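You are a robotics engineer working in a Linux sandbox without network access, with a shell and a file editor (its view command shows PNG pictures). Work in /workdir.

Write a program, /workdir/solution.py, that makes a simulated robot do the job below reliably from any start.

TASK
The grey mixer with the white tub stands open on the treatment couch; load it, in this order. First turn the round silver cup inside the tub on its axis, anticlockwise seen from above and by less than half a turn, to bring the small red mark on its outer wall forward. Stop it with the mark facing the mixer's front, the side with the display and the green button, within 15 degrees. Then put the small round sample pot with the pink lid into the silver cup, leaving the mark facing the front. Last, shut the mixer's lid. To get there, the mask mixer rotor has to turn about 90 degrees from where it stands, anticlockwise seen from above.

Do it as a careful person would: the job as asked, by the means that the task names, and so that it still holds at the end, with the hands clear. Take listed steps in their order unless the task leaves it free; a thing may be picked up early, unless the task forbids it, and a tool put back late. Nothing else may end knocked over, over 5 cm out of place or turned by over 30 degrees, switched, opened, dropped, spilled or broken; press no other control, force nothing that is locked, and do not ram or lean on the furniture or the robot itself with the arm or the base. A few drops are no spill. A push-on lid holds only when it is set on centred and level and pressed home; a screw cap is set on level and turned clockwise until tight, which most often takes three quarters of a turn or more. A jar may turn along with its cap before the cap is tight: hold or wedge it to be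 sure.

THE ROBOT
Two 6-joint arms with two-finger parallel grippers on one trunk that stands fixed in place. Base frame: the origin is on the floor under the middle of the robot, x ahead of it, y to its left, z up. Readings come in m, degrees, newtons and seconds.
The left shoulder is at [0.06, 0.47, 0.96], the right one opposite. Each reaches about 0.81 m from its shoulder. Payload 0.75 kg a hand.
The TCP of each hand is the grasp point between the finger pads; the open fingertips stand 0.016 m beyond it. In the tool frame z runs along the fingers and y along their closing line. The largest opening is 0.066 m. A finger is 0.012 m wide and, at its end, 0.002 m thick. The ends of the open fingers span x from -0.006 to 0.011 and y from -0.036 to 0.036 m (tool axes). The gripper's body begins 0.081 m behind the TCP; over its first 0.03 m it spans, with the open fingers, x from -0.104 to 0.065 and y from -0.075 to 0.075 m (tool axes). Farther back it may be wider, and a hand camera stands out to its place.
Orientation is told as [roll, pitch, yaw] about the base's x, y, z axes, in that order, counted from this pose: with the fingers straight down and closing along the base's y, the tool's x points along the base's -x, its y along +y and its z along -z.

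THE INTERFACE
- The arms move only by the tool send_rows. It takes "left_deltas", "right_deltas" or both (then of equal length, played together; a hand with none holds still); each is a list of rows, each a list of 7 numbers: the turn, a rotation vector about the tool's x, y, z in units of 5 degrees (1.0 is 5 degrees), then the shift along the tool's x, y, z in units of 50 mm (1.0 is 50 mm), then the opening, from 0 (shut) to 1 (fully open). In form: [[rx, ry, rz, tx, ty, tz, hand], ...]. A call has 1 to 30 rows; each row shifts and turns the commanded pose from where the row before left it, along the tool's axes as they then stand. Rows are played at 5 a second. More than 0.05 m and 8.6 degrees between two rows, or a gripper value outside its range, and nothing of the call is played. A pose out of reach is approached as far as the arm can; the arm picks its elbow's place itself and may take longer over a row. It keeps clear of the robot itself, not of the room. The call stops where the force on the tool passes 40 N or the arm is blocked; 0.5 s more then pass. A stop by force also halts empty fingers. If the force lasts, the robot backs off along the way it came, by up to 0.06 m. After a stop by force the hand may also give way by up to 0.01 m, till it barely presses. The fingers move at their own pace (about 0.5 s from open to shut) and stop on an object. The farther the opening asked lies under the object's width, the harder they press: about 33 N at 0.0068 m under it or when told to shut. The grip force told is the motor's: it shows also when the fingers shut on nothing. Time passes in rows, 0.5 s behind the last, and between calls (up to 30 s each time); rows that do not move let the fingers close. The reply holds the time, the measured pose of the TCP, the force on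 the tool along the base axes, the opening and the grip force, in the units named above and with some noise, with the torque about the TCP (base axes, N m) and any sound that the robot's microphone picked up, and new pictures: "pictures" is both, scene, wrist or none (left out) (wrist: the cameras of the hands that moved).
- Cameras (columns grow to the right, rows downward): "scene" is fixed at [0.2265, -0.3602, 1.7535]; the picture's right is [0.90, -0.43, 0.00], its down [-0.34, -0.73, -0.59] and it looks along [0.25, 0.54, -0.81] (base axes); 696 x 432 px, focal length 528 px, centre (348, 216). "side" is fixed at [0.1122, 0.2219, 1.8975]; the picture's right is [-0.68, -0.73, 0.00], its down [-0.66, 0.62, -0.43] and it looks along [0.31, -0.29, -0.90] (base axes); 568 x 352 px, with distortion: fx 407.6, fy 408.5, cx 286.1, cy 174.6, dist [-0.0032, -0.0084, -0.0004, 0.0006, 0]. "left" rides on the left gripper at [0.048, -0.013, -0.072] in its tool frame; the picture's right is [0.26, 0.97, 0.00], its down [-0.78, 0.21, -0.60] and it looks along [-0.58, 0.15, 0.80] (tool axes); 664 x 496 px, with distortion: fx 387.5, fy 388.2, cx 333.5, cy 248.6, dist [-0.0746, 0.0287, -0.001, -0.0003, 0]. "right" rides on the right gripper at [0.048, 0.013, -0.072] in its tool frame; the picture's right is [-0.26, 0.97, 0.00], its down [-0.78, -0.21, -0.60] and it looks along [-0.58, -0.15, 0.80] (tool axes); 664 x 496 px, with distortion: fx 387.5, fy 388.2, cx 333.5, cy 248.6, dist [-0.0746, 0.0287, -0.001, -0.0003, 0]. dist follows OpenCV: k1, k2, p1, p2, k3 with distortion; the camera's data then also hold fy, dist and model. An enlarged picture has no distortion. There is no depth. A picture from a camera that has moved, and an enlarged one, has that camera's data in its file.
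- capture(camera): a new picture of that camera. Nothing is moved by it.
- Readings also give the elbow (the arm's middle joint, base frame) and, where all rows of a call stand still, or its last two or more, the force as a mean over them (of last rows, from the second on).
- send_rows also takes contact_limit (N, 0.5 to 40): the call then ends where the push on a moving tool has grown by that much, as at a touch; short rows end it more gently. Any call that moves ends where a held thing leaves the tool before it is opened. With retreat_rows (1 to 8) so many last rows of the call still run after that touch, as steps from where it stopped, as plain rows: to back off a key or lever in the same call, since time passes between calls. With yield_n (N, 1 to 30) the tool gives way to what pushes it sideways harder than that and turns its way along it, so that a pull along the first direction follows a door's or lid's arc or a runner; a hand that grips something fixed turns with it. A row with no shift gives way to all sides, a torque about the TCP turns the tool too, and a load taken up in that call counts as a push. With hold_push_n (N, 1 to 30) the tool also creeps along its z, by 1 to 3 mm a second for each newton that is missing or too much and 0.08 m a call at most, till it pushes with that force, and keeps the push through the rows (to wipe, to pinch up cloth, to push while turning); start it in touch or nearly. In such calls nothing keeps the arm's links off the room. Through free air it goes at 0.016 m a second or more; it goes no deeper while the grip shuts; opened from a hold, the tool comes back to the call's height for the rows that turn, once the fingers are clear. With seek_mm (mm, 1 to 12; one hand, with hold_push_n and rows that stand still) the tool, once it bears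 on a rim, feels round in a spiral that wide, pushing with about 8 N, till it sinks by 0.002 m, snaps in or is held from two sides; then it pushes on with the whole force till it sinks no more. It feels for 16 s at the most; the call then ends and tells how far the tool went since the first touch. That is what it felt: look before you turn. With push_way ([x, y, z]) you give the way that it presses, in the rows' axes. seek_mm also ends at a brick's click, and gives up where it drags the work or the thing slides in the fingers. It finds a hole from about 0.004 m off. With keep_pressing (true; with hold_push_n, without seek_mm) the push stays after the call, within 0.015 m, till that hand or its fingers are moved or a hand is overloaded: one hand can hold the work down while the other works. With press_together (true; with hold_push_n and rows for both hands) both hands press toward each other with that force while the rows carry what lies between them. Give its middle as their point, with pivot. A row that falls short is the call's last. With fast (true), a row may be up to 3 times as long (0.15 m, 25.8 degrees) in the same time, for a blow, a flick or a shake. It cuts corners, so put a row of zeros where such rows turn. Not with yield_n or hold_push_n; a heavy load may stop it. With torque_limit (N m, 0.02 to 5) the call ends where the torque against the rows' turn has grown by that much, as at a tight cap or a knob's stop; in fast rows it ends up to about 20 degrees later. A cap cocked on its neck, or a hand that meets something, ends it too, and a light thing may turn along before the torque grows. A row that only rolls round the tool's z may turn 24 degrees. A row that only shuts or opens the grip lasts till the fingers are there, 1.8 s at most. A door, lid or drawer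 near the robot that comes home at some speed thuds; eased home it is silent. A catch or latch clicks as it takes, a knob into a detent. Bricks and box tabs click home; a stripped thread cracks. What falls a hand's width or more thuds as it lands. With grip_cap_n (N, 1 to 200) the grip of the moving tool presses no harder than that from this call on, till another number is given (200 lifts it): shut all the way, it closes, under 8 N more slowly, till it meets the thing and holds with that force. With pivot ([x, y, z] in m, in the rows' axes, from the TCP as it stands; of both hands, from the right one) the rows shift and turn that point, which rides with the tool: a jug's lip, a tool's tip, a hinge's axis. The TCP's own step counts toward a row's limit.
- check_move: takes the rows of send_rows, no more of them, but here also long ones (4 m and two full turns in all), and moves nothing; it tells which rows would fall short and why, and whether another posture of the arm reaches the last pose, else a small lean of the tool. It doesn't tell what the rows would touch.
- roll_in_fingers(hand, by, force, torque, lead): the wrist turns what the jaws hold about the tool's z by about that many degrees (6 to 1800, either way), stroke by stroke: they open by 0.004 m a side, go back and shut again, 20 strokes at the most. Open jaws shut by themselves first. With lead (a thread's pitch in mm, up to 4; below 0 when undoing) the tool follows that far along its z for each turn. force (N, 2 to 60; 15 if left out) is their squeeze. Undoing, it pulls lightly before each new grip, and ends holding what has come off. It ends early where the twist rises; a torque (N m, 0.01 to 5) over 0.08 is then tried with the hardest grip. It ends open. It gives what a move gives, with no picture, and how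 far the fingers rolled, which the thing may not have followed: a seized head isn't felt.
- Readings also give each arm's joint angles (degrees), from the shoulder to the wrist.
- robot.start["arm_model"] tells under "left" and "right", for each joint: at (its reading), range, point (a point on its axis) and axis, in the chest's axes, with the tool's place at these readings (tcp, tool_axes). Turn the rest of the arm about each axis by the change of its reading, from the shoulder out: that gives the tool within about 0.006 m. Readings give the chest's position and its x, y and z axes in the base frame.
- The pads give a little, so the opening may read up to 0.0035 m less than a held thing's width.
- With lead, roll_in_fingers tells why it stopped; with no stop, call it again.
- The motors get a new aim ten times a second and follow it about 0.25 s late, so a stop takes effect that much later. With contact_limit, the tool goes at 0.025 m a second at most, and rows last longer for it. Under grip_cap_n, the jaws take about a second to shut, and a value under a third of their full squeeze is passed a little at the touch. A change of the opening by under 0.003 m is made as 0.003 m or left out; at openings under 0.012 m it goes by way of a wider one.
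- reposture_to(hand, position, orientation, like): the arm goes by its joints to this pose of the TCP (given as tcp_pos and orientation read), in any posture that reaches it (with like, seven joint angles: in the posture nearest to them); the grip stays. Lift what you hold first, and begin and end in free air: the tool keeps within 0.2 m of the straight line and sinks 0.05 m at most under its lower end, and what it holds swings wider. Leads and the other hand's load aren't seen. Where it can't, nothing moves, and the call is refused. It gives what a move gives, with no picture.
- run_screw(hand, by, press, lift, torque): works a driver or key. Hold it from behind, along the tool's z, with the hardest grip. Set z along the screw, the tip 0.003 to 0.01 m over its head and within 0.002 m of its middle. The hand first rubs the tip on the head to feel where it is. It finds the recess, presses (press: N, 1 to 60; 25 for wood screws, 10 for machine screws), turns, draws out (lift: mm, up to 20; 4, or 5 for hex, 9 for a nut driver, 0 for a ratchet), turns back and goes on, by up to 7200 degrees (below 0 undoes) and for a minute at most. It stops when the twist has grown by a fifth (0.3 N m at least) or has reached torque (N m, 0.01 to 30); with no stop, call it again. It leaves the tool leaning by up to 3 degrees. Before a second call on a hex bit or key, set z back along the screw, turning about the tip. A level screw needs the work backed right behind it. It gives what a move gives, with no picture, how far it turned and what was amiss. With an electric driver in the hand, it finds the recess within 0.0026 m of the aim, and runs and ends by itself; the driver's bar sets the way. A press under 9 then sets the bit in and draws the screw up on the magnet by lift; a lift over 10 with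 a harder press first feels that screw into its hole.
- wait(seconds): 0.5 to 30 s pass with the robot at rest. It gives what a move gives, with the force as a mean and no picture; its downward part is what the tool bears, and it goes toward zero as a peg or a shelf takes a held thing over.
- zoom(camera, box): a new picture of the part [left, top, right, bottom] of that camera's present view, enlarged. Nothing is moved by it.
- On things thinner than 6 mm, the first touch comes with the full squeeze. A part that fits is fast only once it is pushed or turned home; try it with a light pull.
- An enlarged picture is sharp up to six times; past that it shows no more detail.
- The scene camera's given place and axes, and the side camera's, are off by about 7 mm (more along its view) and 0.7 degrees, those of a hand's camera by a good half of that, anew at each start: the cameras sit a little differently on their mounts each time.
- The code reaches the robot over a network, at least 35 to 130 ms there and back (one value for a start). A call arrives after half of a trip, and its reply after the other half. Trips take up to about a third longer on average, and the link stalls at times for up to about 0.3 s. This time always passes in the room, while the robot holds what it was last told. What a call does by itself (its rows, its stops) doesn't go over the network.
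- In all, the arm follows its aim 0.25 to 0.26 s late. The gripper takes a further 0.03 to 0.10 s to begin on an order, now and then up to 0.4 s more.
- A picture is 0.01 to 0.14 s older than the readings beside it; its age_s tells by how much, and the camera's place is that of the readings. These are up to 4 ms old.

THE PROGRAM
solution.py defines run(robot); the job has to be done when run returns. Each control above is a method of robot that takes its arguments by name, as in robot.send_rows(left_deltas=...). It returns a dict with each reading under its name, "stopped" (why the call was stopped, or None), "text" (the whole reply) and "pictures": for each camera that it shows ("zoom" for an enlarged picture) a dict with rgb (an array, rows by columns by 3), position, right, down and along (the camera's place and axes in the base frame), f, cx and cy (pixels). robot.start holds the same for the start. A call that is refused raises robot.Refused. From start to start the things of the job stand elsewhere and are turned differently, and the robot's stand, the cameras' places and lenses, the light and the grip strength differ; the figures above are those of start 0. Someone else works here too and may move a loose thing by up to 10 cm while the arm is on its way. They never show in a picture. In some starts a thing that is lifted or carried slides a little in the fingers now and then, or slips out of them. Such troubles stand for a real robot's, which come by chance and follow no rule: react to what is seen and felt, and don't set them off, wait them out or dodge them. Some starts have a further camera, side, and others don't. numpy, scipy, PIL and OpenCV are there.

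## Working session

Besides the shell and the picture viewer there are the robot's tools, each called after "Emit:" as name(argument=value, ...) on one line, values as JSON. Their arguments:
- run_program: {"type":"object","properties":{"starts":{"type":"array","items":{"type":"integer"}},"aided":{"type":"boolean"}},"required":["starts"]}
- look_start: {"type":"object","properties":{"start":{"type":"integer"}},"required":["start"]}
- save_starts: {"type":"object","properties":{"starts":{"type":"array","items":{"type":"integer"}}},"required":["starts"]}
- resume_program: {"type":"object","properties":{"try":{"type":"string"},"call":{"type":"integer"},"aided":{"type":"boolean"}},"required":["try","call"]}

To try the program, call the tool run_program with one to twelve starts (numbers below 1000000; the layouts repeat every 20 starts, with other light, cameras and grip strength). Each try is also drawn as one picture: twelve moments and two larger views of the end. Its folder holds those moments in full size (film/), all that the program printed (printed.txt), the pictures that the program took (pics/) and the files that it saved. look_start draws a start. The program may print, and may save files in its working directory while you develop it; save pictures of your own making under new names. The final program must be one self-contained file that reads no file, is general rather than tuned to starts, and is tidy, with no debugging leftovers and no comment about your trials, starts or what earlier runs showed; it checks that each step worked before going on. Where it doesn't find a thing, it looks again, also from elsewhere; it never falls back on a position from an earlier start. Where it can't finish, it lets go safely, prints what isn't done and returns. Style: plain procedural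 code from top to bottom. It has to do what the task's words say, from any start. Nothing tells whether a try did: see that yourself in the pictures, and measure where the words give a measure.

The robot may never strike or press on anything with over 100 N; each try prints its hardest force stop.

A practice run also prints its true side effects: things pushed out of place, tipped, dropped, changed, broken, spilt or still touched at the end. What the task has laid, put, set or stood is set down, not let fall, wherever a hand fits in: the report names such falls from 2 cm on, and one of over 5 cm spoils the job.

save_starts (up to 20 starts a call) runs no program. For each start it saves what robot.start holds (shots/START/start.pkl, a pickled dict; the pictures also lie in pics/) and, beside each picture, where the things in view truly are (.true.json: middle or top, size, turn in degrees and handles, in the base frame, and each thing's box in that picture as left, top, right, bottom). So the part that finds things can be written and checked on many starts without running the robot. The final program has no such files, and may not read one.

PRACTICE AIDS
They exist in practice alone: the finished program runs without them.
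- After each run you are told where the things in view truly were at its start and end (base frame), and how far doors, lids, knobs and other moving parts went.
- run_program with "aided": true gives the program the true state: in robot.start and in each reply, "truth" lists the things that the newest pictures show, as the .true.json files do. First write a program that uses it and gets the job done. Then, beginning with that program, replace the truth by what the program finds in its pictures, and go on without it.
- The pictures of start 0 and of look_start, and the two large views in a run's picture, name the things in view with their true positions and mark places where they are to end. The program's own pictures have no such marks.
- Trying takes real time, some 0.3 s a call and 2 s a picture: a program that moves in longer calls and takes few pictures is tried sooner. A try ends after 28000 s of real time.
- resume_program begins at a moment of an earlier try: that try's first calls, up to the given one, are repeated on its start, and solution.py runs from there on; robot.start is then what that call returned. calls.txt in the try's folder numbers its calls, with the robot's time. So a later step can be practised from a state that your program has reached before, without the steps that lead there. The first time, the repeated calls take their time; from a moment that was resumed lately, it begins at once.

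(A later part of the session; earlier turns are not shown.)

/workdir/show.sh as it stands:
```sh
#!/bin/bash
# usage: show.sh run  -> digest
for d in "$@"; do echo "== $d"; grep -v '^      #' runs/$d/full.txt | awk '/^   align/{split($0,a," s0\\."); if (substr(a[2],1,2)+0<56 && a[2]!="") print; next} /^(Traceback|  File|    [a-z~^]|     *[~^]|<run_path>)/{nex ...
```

```bash
cd /workdir && ./show.sh 010_start7 | cut -c1-150 | grep -v '^#'; grep -B7 -A3 'passed its limit' runs/010_start7/full.txt | grep '#[0-9]* t' | cut -c7-165 | head -9; echo; grep -B8 -A3 'passed its limit' runs/010_start13/full.txt | cut -c1-165 | head -10; ./show.sh 010_start13 | grep 'SWING\|CARRY\|MARK'; echo; ./show.sh 010_start4 | sed -n '/^LID/,$p' | cut -c1-200; grep -c 'heard' runs/010*/full.txt
```

```text
== 010_start7
MIXER [ 0.384 -0.15 ] yaw -0.9 [0.39, -0.15, 0.8] ['0.96', '0.94']
MARK #5 90.5 true 90.0
SWING right 1.8 2 44.8 lean  4@ 158 hd 168 cl  9 b 82 r-120 z0.844
MARK #35 180.0 true 178.8
POT #41 [0.4061, 0.1211, 0.7378] [0.409, 0.12, 0.749] 0 ['41/0.85p', '22/0.45', '21/0.43', '21/0.43']
CARRY left 5.9 lean  0@ 180 hd   0 cl116 b 68 r -47 z0.761 -> lean  0@ 180 hd   0 cl 34 b 58 r -57 z0.763 [0.34939733 0.03996084 0.74      ]
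POT #44 [0.4135, 0.1233, 0.7448] [0.409, 0.12, 0.749] 0 ['38/0.79p']
POT #46 [0.4106, 0.1225, 0.7474] [0.409, 0.12, 0.749] 0 ['34/0.72p']
POT #69 [0.3572, 0.0437, 0.7379] [0.35, 0.037, 0.749] 0 ['42/0.88p', '26/0.55', '24/0.50', '24/0.50']
CARRY right 1.9 lean  5@ 220 hd 220 cl 35 b 41 r-159 z0.761 -> lean  5@ 140 hd 140 cl 11 b 82 r -92 z0.825 None
POT #76 None [0.425, 0.008, 0.749] 0 ['4/0.08']
POT #81 [0.4338, 0.0132, 0.737] [0.425, 0.008, 0.749] 0 ['43/0.89p', '22/0.46', '22/0.46', '18/0.55']
CARRY left 6.2 lean 10@ 140 hd 140 cl 26 b 45 r 166 z0.760 -> lean 10@  20 hd  20 cl 38 b 55 r -69 z0.763 [0.34939733 0.03996084 0.74      ]
POT #85 [0.4282, 0.0093, 0.7461] [0.425, 0.008, 0.749] 0 ['40/0.82p']
POT #90 [0.4273, 0.0092, 0.7472] [0.425, 0.008, 0.749] 0 ['39/0.82p']
Setback (put the sample pot into the cup): the left hand was stopped: stopped in row 1 (left hand): the force on the tool passed its limit at 40 N (th
POT #114 None [0.351, 0.035, 0.749] 0 ['15/0.32']
POT #117 None [0.351, 0.035, 0.749] 0 ['12/0.26p']
POT #123 [0.3464, 0.0378, 0.7445] [0.351, 0.035, 0.749] 0 ['41/0.86p', '25/0.51', '23/0.49', '19/0.58']
CARRY right 1.7 lean  5@ 230 hd 230 cl 31 b 44 r-169 z0.768 -> lean  5@ 140 hd 140 cl 11 b 81 r -91 z0.825 None
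POT #131 [0.3473, 0.0319, 0.7373] [0.351, 0.035, 0.749] 0 ['44/0.91p']
POT #134 [0.3479, 0.0324, 0.7382] [0.351, 0.035, 0.749] 0 ['41/0.85p']
POT #154 [0.391, -0.155, 0.799] [0.393, -0.153, 0.812] 0 ['44/0.92p']
MARK #156 177.5 true 177.89999999999998
LID
Done.
END t=333 calls=168 cpu=41
#100 t203.7 l n1 [0.3695, 0.0465, 0.8645] F [2.8, -4.3, 6.2] g 0.0295 12.8 q [51, 43, 0, 60, 7, 81, 69] R 268.8 L 85.0 P [0.363, 0.041, 0.853]  
#101 t205.3 l n5 [0.3615, 0.0462, 0.8119] F [2.5, -3.7, 5.3] g 0.0295 13.0 q [51, 47, 0, 64, 7, 73, 69] R 268.8 L 85.0 P [0.356, 0.04, 0.801]  
#102 t206.5 l n3 [0.3546, 0.046, 0.7827] F [3.2, -3.8, 5.9] g 0.0295 13.1 q [52, 48, 0, 67, 8, 69, 69] R 268.8 L 85.0 P [0.349, 0.04, 0.772]  
#103 t208.3 l n6 [0.3547, 0.0428, 0.7608] F [-13.3, 19.4, 16.7] g 0.0295 13.1 q [52, 51, 0, 66, 8, 67, 68] R 268.8 L 85.0 P [0.349, 0.037, 0.749]  
#104 t209.3 l n2 [0.3562, 0.0409, 0.759] F [-15.4, 21.7, 21.8] g 0.0299 14.0 q [52, 52, 0, 66, 8, 67, 68] R 268.8 L 85.0 P [0.35, 0.035, 0.749]  
#105 t210.6 l n3 [0.3564, 0.0412, 0.7572] F [-7.3, 10.6, 23.0] g 0.0295 13.1 q [52, 52, 0, 66, 8, 66, 68] R 268.8 L 85.0 P [0.351, 0.035, 0.749]  
#106 t211.4 l n1 [0.3561, 0.0413, 0.7563] F [-4.6, 6.9, 21.7] g 0.0295 13.1 q [52, 52, 0, 66, 8, 66, 68] R 268.8 L 85.0 P [0.351, 0.035, 0.749]  
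#107 t212.2 l n4 [0.3559, 0.0408, 0.7536] F [-1.3, 1.6, -1.0] g 0.0403 0.0 q [52, 52, 0, 66, 8, 66, 68] R 268.8 L 85.0 P [0.351, 0.035, 0.749] stopped in row 1
#108 t213.6 l n4 [0.3559, 0.0413, 0.7536] F [-1.6, 1.1, -0.5] g 0.0389 0.0 q [52, 52, 0, 66, 8, 66, 68] R 268.8 L 85.0 P [0.351, 0.035, 0.749]  stops so far: 1

      #14 t29.8 r n1 [0.4348, -0.0529, 0.8696] F [-14.6, -15.1, -2.0] g 0.04 0.0 q [49, 45, 0, 56, -3, 75, -104] R 180.0 L 85.0 P [0.523, 0.227, 0.749]  
      #15 t30.8 r n2 [0.4359, -0.0544, 0.8707] F [4.5, 5.9, -5.2] g 0.04 0.0 q [49, 45, 0, 56, -3, 75, -105] R 180.0 L 85.0 P [0.523, 0.227, 0.749]  
      #16 t31.6 r n1 [0.437, -0.0543, 0.8712] F [0.2, 1.1, -6.3] g 0.04 0.0 q [49, 45, 0, 56, -3, 75, -105] R 180.0 L 85.0 P [0.523, 0.227, 0.749]  
   align #17 right near n48 s0.87 off [-1.0, -0.4, 0.1] tw [-1.1, -2.6, -0.4] jump [0.3, 1.2, 0.5] lid 85 M [0.4392, -0.0549] [0.44, -0.05, 0.8] 85.0
      #18 t33.4 r n4 [0.4351, -0.0499, 0.8475] F [3.7, 4.4, 6.3] g 0.04 0.0 q [49, 45, 0, 59, -3, 69, -104] R 180.0 L 85.0 P [0.523, 0.227, 0.749]  
      #19 t34.2 r n1 [0.434, -0.0508, 0.8433] F [0.7, 1.7, 3.7] g 0.04 0.0 q [49, 46, 0, 60, -3, 69, -104] R 180.0 L 85.0 P [0.523, 0.227, 0.749]  
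      #20 t35.4 r n2 [0.4355, -0.0534, 0.8408] F [-15.6, -17.9, 0.5] g 0.04 0.1 q [49, 46, 0, 59, -3, 69, -104] R 180.0 L 85.0 P [0.523, 0.227, 0.749]  
      #21 t36.4 r n2 [0.4353, -0.0546, 0.8387] F [17.7, 20.4, -2.4] g 0.04 0.0 q [49, 46, 0, 60, -3, 69, -104] R 180.0 L 85.0 P [0.523, 0.227, 0.749]  
      #22 t37.2 r n4 [0.4384, -0.0526, 0.8399] F [2.3, 2.3, 0.4] g 0.0532 0.1 q [49, 46, 0, 60, -3, 68, -105] R 183.1 L 84.8 P [0.523, 0.227, 0.749] stopped in row 1
Setback (turn the cup's mark to the front): the right hand was stopped: stopped in row 1 (right hand): the force on the tool passed its limit at 40 N (the readings a
MARK #6 91.5 true 90.0
SWING right 3.0 3 29.5 lean  8@ 180 hd 155 cl  9 b 48 r-105 z0.843
MARK #29 94.5 true 93.1
SWING right 3.0 3 28.5 lean  8@ 181 hd 156 cl  9 b 48 r-106 z0.843
MARK #70 181.5 true 181.60000000000002
CARRY left 9.1 lean 20@  60 hd  60 cl166 b 58 r -68 z0.759 -> lean 20@ 140 hd 140 cl  7 b 34 r 162 z0.831 None
MARK #111 181.5 true 181.60000000000002

LID
     reach miss [-5.8, 0.7, -6.0] 8.4
   align #102 right far n51 s0.48 off [1.3, -4.6, -8.1] tw [1.2, 5.2, -0.0] jump [0.0, 0.0, 0.0] lid 0 M [0.4412, -0.1487] [0.44, -0.15, 0.8] -0.0
Setback (shut the lid): the mixer is not where it was
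MIXER [ 0.436 -0.158] yaw -0.3 [0.44, -0.15, 0.8] ['0.99', '0.90']
LID
     reach miss [4.8, 3.0, -6.5] 8.6
Done.
END t=229 calls=120 cpu=39
#99 t184.1 r n5 [0.4126, -0.2034, 0.913] F [-7.7, -3.8, -1.3] g 0.0 23.5 q [31, 12, 0, 105, 17, 48, 20] R 275.5 L -0.0 P [0.443, -0.156, 0.812] stopped in row 5 (right hand): the force on the tool cha
#116 t218.8 r n6 [0.41, -0.2171, 0.9132] F [-3.9, -1.9, -3.3] g 0.0 25.6 q [30, 13, 0, 103, 15, 54, 22] R 275.5 L -0.0 P [0.443, -0.156, 0.812] stopped in row 6 (right hand): the force on the tool cha
runs/010_start11/full.txt:0
runs/010_start13/full.txt:1
runs/010_start19/full.txt:0
runs/010_start3/full.txt:0
runs/010_start4/full.txt:0
runs/010_start5/full.txt:0
runs/010_start6/full.txt:0
runs/010_start7/full.txt:0
```

```bash
cd /workdir && wc -l src/*.py && cat src/a_geo.py
```

```text
  262 src/a_geo.py
  266 src/b_see.py
  188 src/c_plan.py
  419 src/d_act.py
   95 src/z_dev.py
 1230 total
"""Load the mask mixer: turn its cup, put the sample pot in, shut the lid.

Lengths are in metres, angles in degrees, and poses are 4 x 4 matrices. The mixer's frame has
its origin on the floor under the cup's axis, x towards the hinge, y to the left and z up.
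"""
from itertools import pairwise, product
from types import SimpleNamespace

import cv2
import numpy as np
from numpy.linalg import inv, norm
from scipy.spatial.transform import Rotation

HANDS = ("left", "right")

# The arms. Joints: swing, lift, elbow bend, forearm roll, wrist pitch, wrist roll.
UPPER_ARM, FOREARM, WRIST_TO_TCP = 0.3058, 0.2998, 0.1997
JOINTS_LOW = np.array([-110, -55, 18, -100, 18, -170])
JOINTS_HIGH = np.array([110, 78, 158, 100, 121, 170])
JOINTS_AT_REST = np.array([0, -5, 70, 0, 115, 0])
FRICTION_LAG = np.array([0.1, 0.4, 0.35, 0.15, 0.25, 0.1])
LAG_PER_REACH = np.array([0, 1.1, 0, 0, 0, 0])
FINGERS_DOWN = np.diag([-1.0, 1.0, -1.0])
FLANGE_TO_TOOL = np.array([[0.0, 0, 1], [0, 1, 0], [-1, 0, 0]])
FULL_GAP = 0.066
FINGERTIP = np.array([0.003, 0, 0.016])
STAND_FRONT, STAND_TOP = 0.172, 0.835

# The mixer and the pot.
COUCH_Z = 0.74
TUB_Z, TUB_OUTER, TUB_INNER = 0.89, (0.080, 0.031), (0.0695, 0.020)
CUP_Z, CUP_FLOOR_Z, CUP_OUTER, CUP_INNER = 0.840, 0.802, 0.0415, 0.037
MARK_Z, MARK_RADIUS = 0.832, 0.0435
CONSOLE_Z, CONSOLE_HALF = 0.81, 0.074
HINGE = np.array([0.083, 0, 0.895])
LID_LENGTH, LID_UNDER, LID_OVER = 0.163, -0.003, 0.007
POT_RADIUS, POT_HEIGHT, POT_SEAM = 0.015, 0.019, 0.0116

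# How the job is done.
FAINT_EDGE = 0.02
MARK_FRONT, ASKED_TURN, MARK_TOLERANCE = 180, 90, 5
SLIM_GAP, PICK_GAP = 0.04, 0.056
TIP_ABOVE_FOOT = 0.007
GRIP_FORCE, LID_PRESS = 15, 15
LEANS = np.arange(-30, 51, 5)
HEADINGS = np.arange(0, 360, 10)


class Setback(Exception):
    """A look, a plan or a move did not work out."""


# ---------------------------------------------------------------- geometry

def unit(v):
    return v / norm(v, axis=-1, keepdims=True)


def wrap(angle):
    return (angle + 180) % 360 - 180


def around(reach, step):
    return np.arange(-round(reach / step), round(reach / step) + 1) * step


def grid(*ranges):
    return np.array(list(product(*ranges)), float)


def turn(axis, angles):
    """Rotation matrices about a coordinate axis, one for each angle."""
    vectors = np.radians(np.asarray(angles, float))[..., None] * np.eye(3)["xyz".index(axis)]
    matrices = Rotation.from_rotvec(vectors.reshape(-1, 3)).as_matrix()
    return matrices.reshape(vectors.shape[:-1] + (3, 3))


def turn_vector(rotation):
    return Rotation.from_matrix(rotation).as_rotvec(degrees=True)


def turn_matrix(vector):
    return Rotation.from_rotvec(vector, degrees=True).as_matrix()


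def pose(rotation, position):
    position = np.asarray(position, float)
    result = np.zeros(np.broadcast_shapes(rotation.shape[:-2], position.shape[:-1]) + (4, 4))
    result[..., :3, :3], result[..., :3, 3], result[..., 3, 3] = rotation, position, 1
    return result


def shift(x=0.0, y=0.0, z=0.0):
    return pose(np.eye(3), [x, y, z])


def apply(frame, points):
    points = np.asarray(points, float)
    if points.ndim == 1:
        return frame[..., :3, :3] @ points + frame[..., :3, 3]
    return points @ frame[..., :3, :3].swapaxes(-1, -2) + frame[..., None, :3, 3]


def placed(rotation, tool_point, position):
    """Tool poses that bring a point of the tool to a position."""
    return pose(rotation, position - rotation @ tool_point)


def leaning(lean, towards, heading):
    """The fingers point down, the wrist leans towards one azimuth, the tool's -x heads to another."""
    return turn("z", towards) @ turn("y", lean) @ turn("z", heading - towards) @ FINGERS_DOWN


def line(start, end, step=0.03, turn_step=7.0):
    """Evenly spaced poses that follow start, up to and including end."""
    move, vector = end[:3, 3] - start[:3, 3], turn_vector(start[:3, :3].T @ end[:3, :3])
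    count = int(max(1, np.ceil(norm(move) / step), np.ceil(norm(vector) / turn_step)))
    parts = np.arange(1, count + 1)[:, None] / count
    return list(pose(start[:3, :3] @ turn_matrix(parts * vector), start[:3, 3] + parts * move))


def lid_frame(angle):
    """The lid's frame in the mixer's: at the hinge, the lid lying along -x with its handle up."""
    return pose(turn("y", angle), HINGE)


# ---------------------------------------------------------------- reach and clearance

def as_true(arm, readings):
    return pose(arm.twist @ readings[..., :3, :3], readings[..., :3, 3] + arm.offset)


def as_read(arm, poses):
    return pose(arm.twist.T @ poses[..., :3, :3], poses[..., :3, 3] - arm.offset)


def where(arm):
    """The tool's pose: the last reading, corrected by what the hand's camera has shown."""
    return as_true(arm, arm.read)


def joints_for(arm, poses):
    poses = as_read(arm, poses)
    x, y, z = np.moveaxis(apply(poses, [0, 0, -WRIST_TO_TCP]) - arm.shoulder, -1, 0)
    cosine = (x * x + y * y + z * z - UPPER_ARM ** 2 - FOREARM ** 2) / (2 * UPPER_ARM * FOREARM)
    bend = np.arccos(np.clip(cosine, -1, 1))
    lift = np.arctan2(np.hypot(x, y), z) - np.arctan2(FOREARM * np.sin(bend),
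                                                      UPPER_ARM + FOREARM * np.cos(bend))
    swing = np.arctan2(y, x)
    forearm = turn("z", np.degrees(swing)) @ turn("y", np.degrees(lift + bend) - 90)
    wrist = forearm.swapaxes(-1, -2) @ poses[..., :3, :3] @ FLANGE_TO_TOOL.T
    return np.degrees(np.stack([swing, lift, bend,
                                np.arctan2(wrist[..., 1, 0], -wrist[..., 2, 0]),
                                np.arccos(np.clip(wrist[..., 0, 0], -1, 1)),
                                np.arctan2(wrist[..., 0, 1], wrist[..., 0, 2])], -1))


def links_for(arm, joints):
    """The elbow's place, the wrist's place and the tool's pose."""
    swing, lift, bend, roll, pitch, twist = np.moveaxis(joints, -1, 0)
    elbow = arm.shoulder + UPPER_ARM * (turn("z", swing) @ turn("y", lift))[..., 2]
    forearm = turn("z", swing) @ turn("y", lift + bend - 90)
    wrist = elbow + FOREARM * forearm[..., 0]
    tool = forearm @ turn("x", roll) @ turn("y", pitch) @ turn("x", twist) @ FLANGE_TO_TOOL
    return elbow, wrist, as_true(arm, pose(tool, wrist + WRIST_TO_TCP * tool[..., 2]))


def within_limits(joints):
    return ((joints >= JOINTS_LOW) & (joints <= JOINTS_HIGH)).all(-1)


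def finger_points(gap):
    """Points along the four long edges of each finger, in the tool frame."""
    z = np.linspace(0.016, -0.072, 15)
    knots = [-0.072, -0.056, -0.031, 0.016]
    x_edges = (np.interp(z, knots, [-0.020, -0.028, -0.018, -0.002]),
               np.interp(z, knots, [0.020, 0.028, 0.020, 0.009]))
    y_edges = (np.zeros(len(z)), np.interp(z, knots, [0.0255, 0.0255, 0.022, 0.003]))
    return np.array([np.concatenate([np.c_[x, side * (gap / 2 + y), z]
                                     for x in x_edges for y in y_edges]) for side in (-1, 1)])


def box_edges(low, high):
    """Points along the edges of a box."""
    points = grid(*[np.linspace(a, b, int((b - a) / 0.012) + 2) for a, b in zip(low, high)])
    return points[(np.isclose(points, low) | np.isclose(points, high)).sum(1) >= 2]


GRIPPER_BODY = np.concatenate([
    box_edges((-0.020, -0.076, -0.100), (0.020, 0.076, -0.078)),    # finger rail
    box_edges((0.044, -0.026, -0.094), (0.066, 0.026, -0.071)),     # hand camera
    box_edges((-0.107, -0.023, -0.145), (-0.020, 0.023, -0.106)),   # housing opposite the camera
    box_edges((-0.036, -0.026, -0.170), (0.026, 0.026, -0.110))])   # motor


def beyond(a, b):
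    """Signed distance from a corner, given the signed distances from its two faces."""
    return np.hypot(np.maximum(a, 0), np.maximum(b, 0)) + np.minimum(np.maximum(a, b), 0)


def square_distance(x, y, half, radius):
    return beyond(abs(x) - half + radius, abs(y) - half + radius) - radius


def box_distance(points, low, high):
    outside = np.maximum(np.array(low) - points, points - np.array(high))
    return beyond(beyond(outside[..., 0], outside[..., 1]), outside[..., 2])


def mixer_distance(points, lid):
    """Distance of points in the mixer's frame from its tub, console and lid."""
    x, y, z = np.moveaxis(points, -1, 0)
    outer = square_distance(x, y, *TUB_OUTER)
    x_lid, y_lid, z_lid = np.moveaxis(apply(inv(lid_frame(lid)), points), -1, 0)
    return np.minimum.reduce([
        beyond(np.maximum(outer, -square_distance(x, y, *TUB_INNER)), z - TUB_Z),
        beyond(outer, z - 0.785),
        box_distance(points, (-0.114, -CONSOLE_HALF, 0), (-0.07, CONSOLE_HALF, CONSOLE_Z)),
        beyond(square_distance(x_lid + LID_LENGTH - 0.079, y_lid, 0.079, 0.03),
               np.maximum(LID_UNDER - z_lid, z_lid - LID_OVER))])


def clearance(job, hand, poses, gap, lid=None):
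    """How far the gripper and forearm stay from the mixer and the stand, at each tool pose.

    With a gap of None the fingers are left out.
    """
    arm, lid = job.arms[hand], job.lid if lid is None else lid
    shell = GRIPPER_BODY if gap is None else np.concatenate([GRIPPER_BODY, *finger_points(gap)])
    elbow, wrist, _ = links_for(arm, joints_for(arm, poses))
    links = wrist[:, None] + np.linspace(0, 1, 10)[:, None] * (elbow - wrist)[:, None]
    points = np.concatenate([apply(poses, shell), links], 1)
    local = apply(inv(job.mixer), points)
    distance = np.minimum.reduce([
        mixer_distance(local, lid),
        box_distance(apply(inv(lid_frame(lid)), local), (-0.145, -0.044, 0), (-0.132, 0.044, 0.041)),
        box_distance(local, (-0.136, -CONSOLE_HALF, 0), (-0.11, CONSOLE_HALF, 0.795)),   # keys
        box_distance(local, (0.07, -0.075, 0), (0.16, -0.01, 0.79)),                     # plug
        beyond(points[..., 0] - STAND_FRONT, points[..., 2] - STAND_TOP),
        beyond(norm(points[..., :2] - arm.shoulder[:2], axis=-1) - 0.07, points[..., 2] - 1.0)])
    distance[:, len(shell):] -= 0.04
    return distance.min(1)


def path_costs(job, hand, paths, gap, least=0.004, ample=0.02):
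    """A cost for each row of tool poses: infinite if out of reach or too near to anything."""
    joints = joints_for(job.arms[hand], paths)
    usable = within_limits(joints).all(1) & (abs(np.diff(joints, axis=1)) < 90).all((1, 2))
    costs = np.full(len(paths), np.inf)
    if usable.any():
        room = clearance(job, hand, paths[usable].reshape(-1, 4, 4), gap)
        room = room.reshape(-1, paths.shape[1]).min(1)
        stretch = np.maximum(0, 48 - joints[usable][..., 2].min(1)) / 11
        tightness = np.maximum(0, ample - room) / (ample - least)
        costs[usable] = np.where(room >= least, 4 * tightness ** 2 + stretch ** 2, np.inf)
    return costs


def backed_off(poses, distance):
    """Tool poses taken back from their work: straight up at first, then along the fingers."""
    rise = min(distance, 0.03)
    return shift(z=rise) @ poses @ shift(z=rise - distance)
```

```bash
cd /workdir && cat src/c_plan.py
```

```text
# ---------------------------------------------------------------- planning

def plan_view(job, hand, eye, target):
    """A tool pose whose camera looks at target from as near to eye as the arm can get."""
    arm = job.arms[hand]
    eye, target = apply(job.mixer, eye), apply(job.mixer, target)
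    pulls, headings = grid(np.arange(0, 0.31, 0.03), np.arange(0, 360, 15)).T
    eyes = eye + pulls[:, None] * unit((arm.shoulder - eye) * [1, 1, 0])
    along = unit(target - eyes)
    right = unit(np.cross(turn("z", headings)[..., 0], along))
    cameras = pose(np.stack([right, np.cross(along, right), along], -1) @ turn("x", -8), eyes)
    poses = cameras @ inv(arm.mount)
    way = abs(joints_for(arm, poses) - joints_for(arm, where(arm))).sum(1)
    costs = path_costs(job, hand, poses[:, None], FULL_GAP, 0.03, 0.05) + 100 * pulls + way / 200
    if not np.isfinite(costs.min()):
        raise Setback("no place to look from")
    return poses[costs.argmin()]


def swung(job, tool, angles):
    """A tool pose carried round the cup's axis."""
    return job.mixer @ pose(turn("z", angles), [0, 0, 0]) @ inv(job.mixer) @ tool


def plan_stroke(job, hand, angle):
    """The first pose of a swing with the fingertips just inside the cup, in up to four strokes."""
    leans, towards, headings = np.r_[grid([0], [0], np.arange(0, 360, 10)),
                                     grid([4, 8, 12, 16, 20], np.arange(75, 286, 15),
                                          np.arange(0, 360, 10))].T
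    rotations = leaning(leans, towards, headings)
    depths = np.maximum(0.012, 0.007 + 0.032 * abs(rotations[:, 2, 1]))
    middles = job.mixer @ placed(rotations, FINGERTIP, np.outer(CUP_Z - depths, [0, 0, 1]))
    plans = []
    for count in range(int(abs(angle) // 65) + 1, min(4, int(abs(angle) // 25) + 1) + 1):
        stroke = angle / count
        swings = [swung(job, middles, part * stroke) for part in (-0.5, -0.17, 0.17, 0.5)]
        paths = np.stack([backed_off(swings[0], 0.09), *swings, backed_off(swings[-1], 0.09)], 1)
        costs = path_costs(job, hand, paths, 0.06, 0.001, 0.012) + (leans / 12) ** 2 + count / 2
        plans.append(SimpleNamespace(cost=costs.min(), hand=hand, first=swings[0][costs.argmin()],
                                     stroke=stroke, count=count))
        if costs.min() < count / 2 + 1.5:
            break
    return min(plans, key=lambda plan: plan.cost)


def holds(job, foot):
    """Tool poses, by lean and heading, that hold the pot where it stands on foot."""
    leans, headings = grid(LEANS, HEADINGS).T
    rotations = job.mixer[:3, :3] @ leaning(leans, headings, headings)
    raised = TIP_ABOVE_FOOT + 0.005 * abs(np.sin(np.radians(leans)))
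    poses = placed(rotations, FINGERTIP - [0, 0, 0.005], foot + np.outer(raised + 0.005, [0, 0, 1]))
    return poses.reshape(len(LEANS), len(HEADINGS), 4, 4)


def best_by_lean(job, hand, poses, gap, distances):
    """For each lean, the lowest cost of any heading, and that pose."""
    paths = np.stack([backed_off(poses.reshape(-1, 4, 4), each) for each in distances], 1)
    costs = path_costs(job, hand, paths, gap).reshape(poses.shape[:2]) + (LEANS[:, None] / 20) ** 2
    return costs.min(1), poses[np.arange(len(LEANS)), costs.argmin(1)]


def couch_holds(job, hand, foot):
    return best_by_lean(job, hand, holds(job, foot), PICK_GAP, (0, 0.03, 0.06, 0.09))


def cup_holds(job, hand):
    """Like couch_holds, with the fingers passing through the middle of the cup's mouth.

    An arm at the end of its reach may stop a little above the floor and short of the middle.
    """
    options = []
    for hover, short in ((0, 0), (0.003, 0), (0.006, 0), (0.01, 0.005), (0.014, 0.008), (0.017, 0.01)):
        poses = holds(job, apply(job.mixer, [0, 0, CUP_FLOOR_Z + hover]))
        tips = apply(poses, FINGERTIP * [0.5, 0, 1])
        mouth = tips + poses[..., :3, 2] * ((CUP_Z - tips[..., 2]) / poses[..., 2, 2])[..., None]
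        aim = job.mixer[:2, 3] + short * unit(job.arms[hand].shoulder[:2] - job.mixer[:2, 3])
        poses[..., :2, 3] += aim - mouth[..., :2]
        costs, poses = best_by_lean(job, hand, poses, SLIM_GAP, (0, 0.03, 0.07, 0.11))
        options.append((np.where(abs(LEANS) <= 35, costs + hover / 0.003, np.inf), poses))
    costs, poses = (np.array(part) for part in zip(*options))
    return costs.min(0), poses[costs.argmin(0), np.arange(len(LEANS))]


def pair_up(hand, take, put):
    """The best way to take the pot and put it down again. A change of lean tilts it a little."""
    tilt = abs(LEANS[:, None] - LEANS)
    costs = np.where(tilt <= 20, take[0][:, None] + put[0] + (tilt / 6) ** 2, np.inf)
    i, j = np.unravel_index(costs.argmin(), costs.shape)
    raised = shift(z=0.01 * np.sin(np.radians(tilt[i, j])))
    return SimpleNamespace(cost=costs[i, j], hand=hand, take=take[1][i], put=raised @ put[1][j],
                           spot=None)


def plan_carry(job, foot):
    """Carry the pot straight into the cup, or to a spot by the mixer from where that is easy."""
    takes = {hand: couch_holds(job, hand, foot) for hand in HANDS}
    into_cup = {hand: cup_holds(job, hand) for hand in HANDS}
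    plans = [pair_up(hand, takes[hand], into_cup[hand]) for hand in HANDS]
    side = np.sign(apply(inv(job.mixer), foot)[1])
    if min(plan.cost for plan in plans) > 6:
        for x, y in grid([-0.07, -0.04], [0.125, 0.14, 0.16, 0.19]):
            spot = apply(job.mixer, [x, side * y, COUCH_Z])
            if norm(spot - foot) < 0.03:
                continue
            there = {hand: couch_holds(job, hand, spot) for hand in HANDS}
            onward = min(pair_up(hand, there[hand], into_cup[hand]).cost for hand in HANDS)
            for hand in HANDS:
                plan = pair_up(hand, takes[hand], there[hand])
                plan.cost, plan.spot = 4 + onward + plan.cost / 2 - 10 * x, spot
                plans.append(plan)
    best = min(plans, key=lambda plan: plan.cost)
    if not np.isfinite(best.cost):
        raise Setback("no way to carry the pot from where it lies")
    return best


def plan_push(job, hand):
    """The cost and the tool poses that bring the shut fingers behind the lid and push it home."""
    side = 1 if hand == "left" else -1
    angles = np.r_[job.lid, job.lid, np.linspace(job.lid, 0, 9)]
    part = np.r_[0, 0, np.linspace(0, 1, 9)]
    on_lid = np.c_[np.full(11, -0.122), np.full(11, side * 0.056), LID_OVER + 0.008 * (1 - part)]
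    on_lid[:2] += [[0, side * 0.07, 0.025], [0, 0, 0.025]]
    tips = apply(job.mixer, apply(lid_frame(angles), on_lid[:, None])[:, 0])
    first, last, behind, heading = grid([45, 55, 65, 75], [20, 30, 45], [-10, 0, 15, 30],
                                        np.arange(0, 360, 30)).T[..., None]
    towards = side * (90 - behind * (1 - part))
    rotations = leaning(first + (last - first) * part, towards, towards + heading)
    paths = placed(job.mixer[:3, :3] @ rotations, FINGERTIP, tips)
    joints = joints_for(job.arms[hand], paths)
    usable = within_limits(joints).all(1) & (abs(np.diff(joints, axis=1)) < 30).all((1, 2))
    if not usable.any():
        return np.inf, None
    room = np.min([clearance(job, hand, paths[usable, k], None, angle)
                   for k, angle in enumerate(angles)], 0)
    costs = ((np.maximum(0, 0.035 - room) / 0.01) ** 2
             + (np.maximum(0, 50 - joints[usable][..., 2].min(1)) / 15) ** 2
             + (last[usable, 0] / 30) ** 2 + ((behind[usable, 0] - 15) / 20) ** 2
             + abs(joints[usable][..., [3, 5]]).max(1).sum(1) / 200)
    costs[room < 0.012] = np.inf
    return costs.min(), paths[usable][costs.argmin()]


def plan_route(job, hand, goal):
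    """Tool poses that lead to a goal well clear of everything, rising and drawing in if need be."""
    arm = job.arms[hand]
    ends = np.array([where(arm), goal])
    end_room = clearance(job, hand, ends, arm.gap)

    def leg(first, last):
        return np.linspace(first, last, int(abs(last - first).max() // 2) + 2)

    def risk(joints):
        poses = links_for(arm, joints[::2])[2]
        from_ends = norm(poses[:, None, :3, 3] - ends[:, :3, 3], axis=2)
        wanted = np.minimum(0.03, (end_room - 0.003 + 0.15 * from_ends).min(1))
        lowest = np.minimum(0.85, (ends[:, 2, 3] - 0.004 + 0.3 * from_ends).min(1))
        room = clearance(job, hand, poses, arm.gap)
        if (room < min(0.004, end_room.min() - 0.003)).any() or (poses[:, 2, 3] < lowest).any():
            return np.inf
        return 40 * max(0, (wanted - room).max())

    def exits(end):
        found = []
        ways = [[0, 0, 1], -end[:3, 2], job.mixer[:3, :3] @ unit(np.array([-0.5, 0, 1]))]
        for move in [np.zeros(3), *(np.multiply(way, rise) for rise in (0.04, 0.09, 0.16) for way in ways)]:
            climb = joints_for(arm, np.array([end, *line(end, shift(*move) @ end, 0.01)]))
            if within_limits(climb[2:]).all():
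                for drawn_in in (0, 0.25, 0.5, 0.75, 1):
                    top = climb[-1] + drawn_in * (JOINTS_AT_REST - climb[-1]) * [0, 1, 1, 1, 1, 0]
                    joints = np.r_[climb, leg(climb[-1], top)]
                    found.append((norm(move) + 0.4 * drawn_in + risk(joints), joints))
        return found

    direct = leg(*joints_for(arm, ends))
    best_cost, best = risk(direct), direct
    pairs = product(*map(exits, ends)) if best_cost > 0.04 else []
    for out, back in sorted(pairs, key=lambda pair: pair[0][0] + pair[1][0]):
        if out[0] + back[0] >= best_cost:
            break
        across = leg(out[1][-1], back[1][-1])
        cost = out[0] + back[0] + risk(across)
        if cost < best_cost:
            best_cost, best = cost, np.r_[out[1], across, back[1][::-1]]
    if not np.isfinite(best_cost):
        raise Setback(f"no clear way for the {hand} hand")
    return links_for(arm, best)[2]
```

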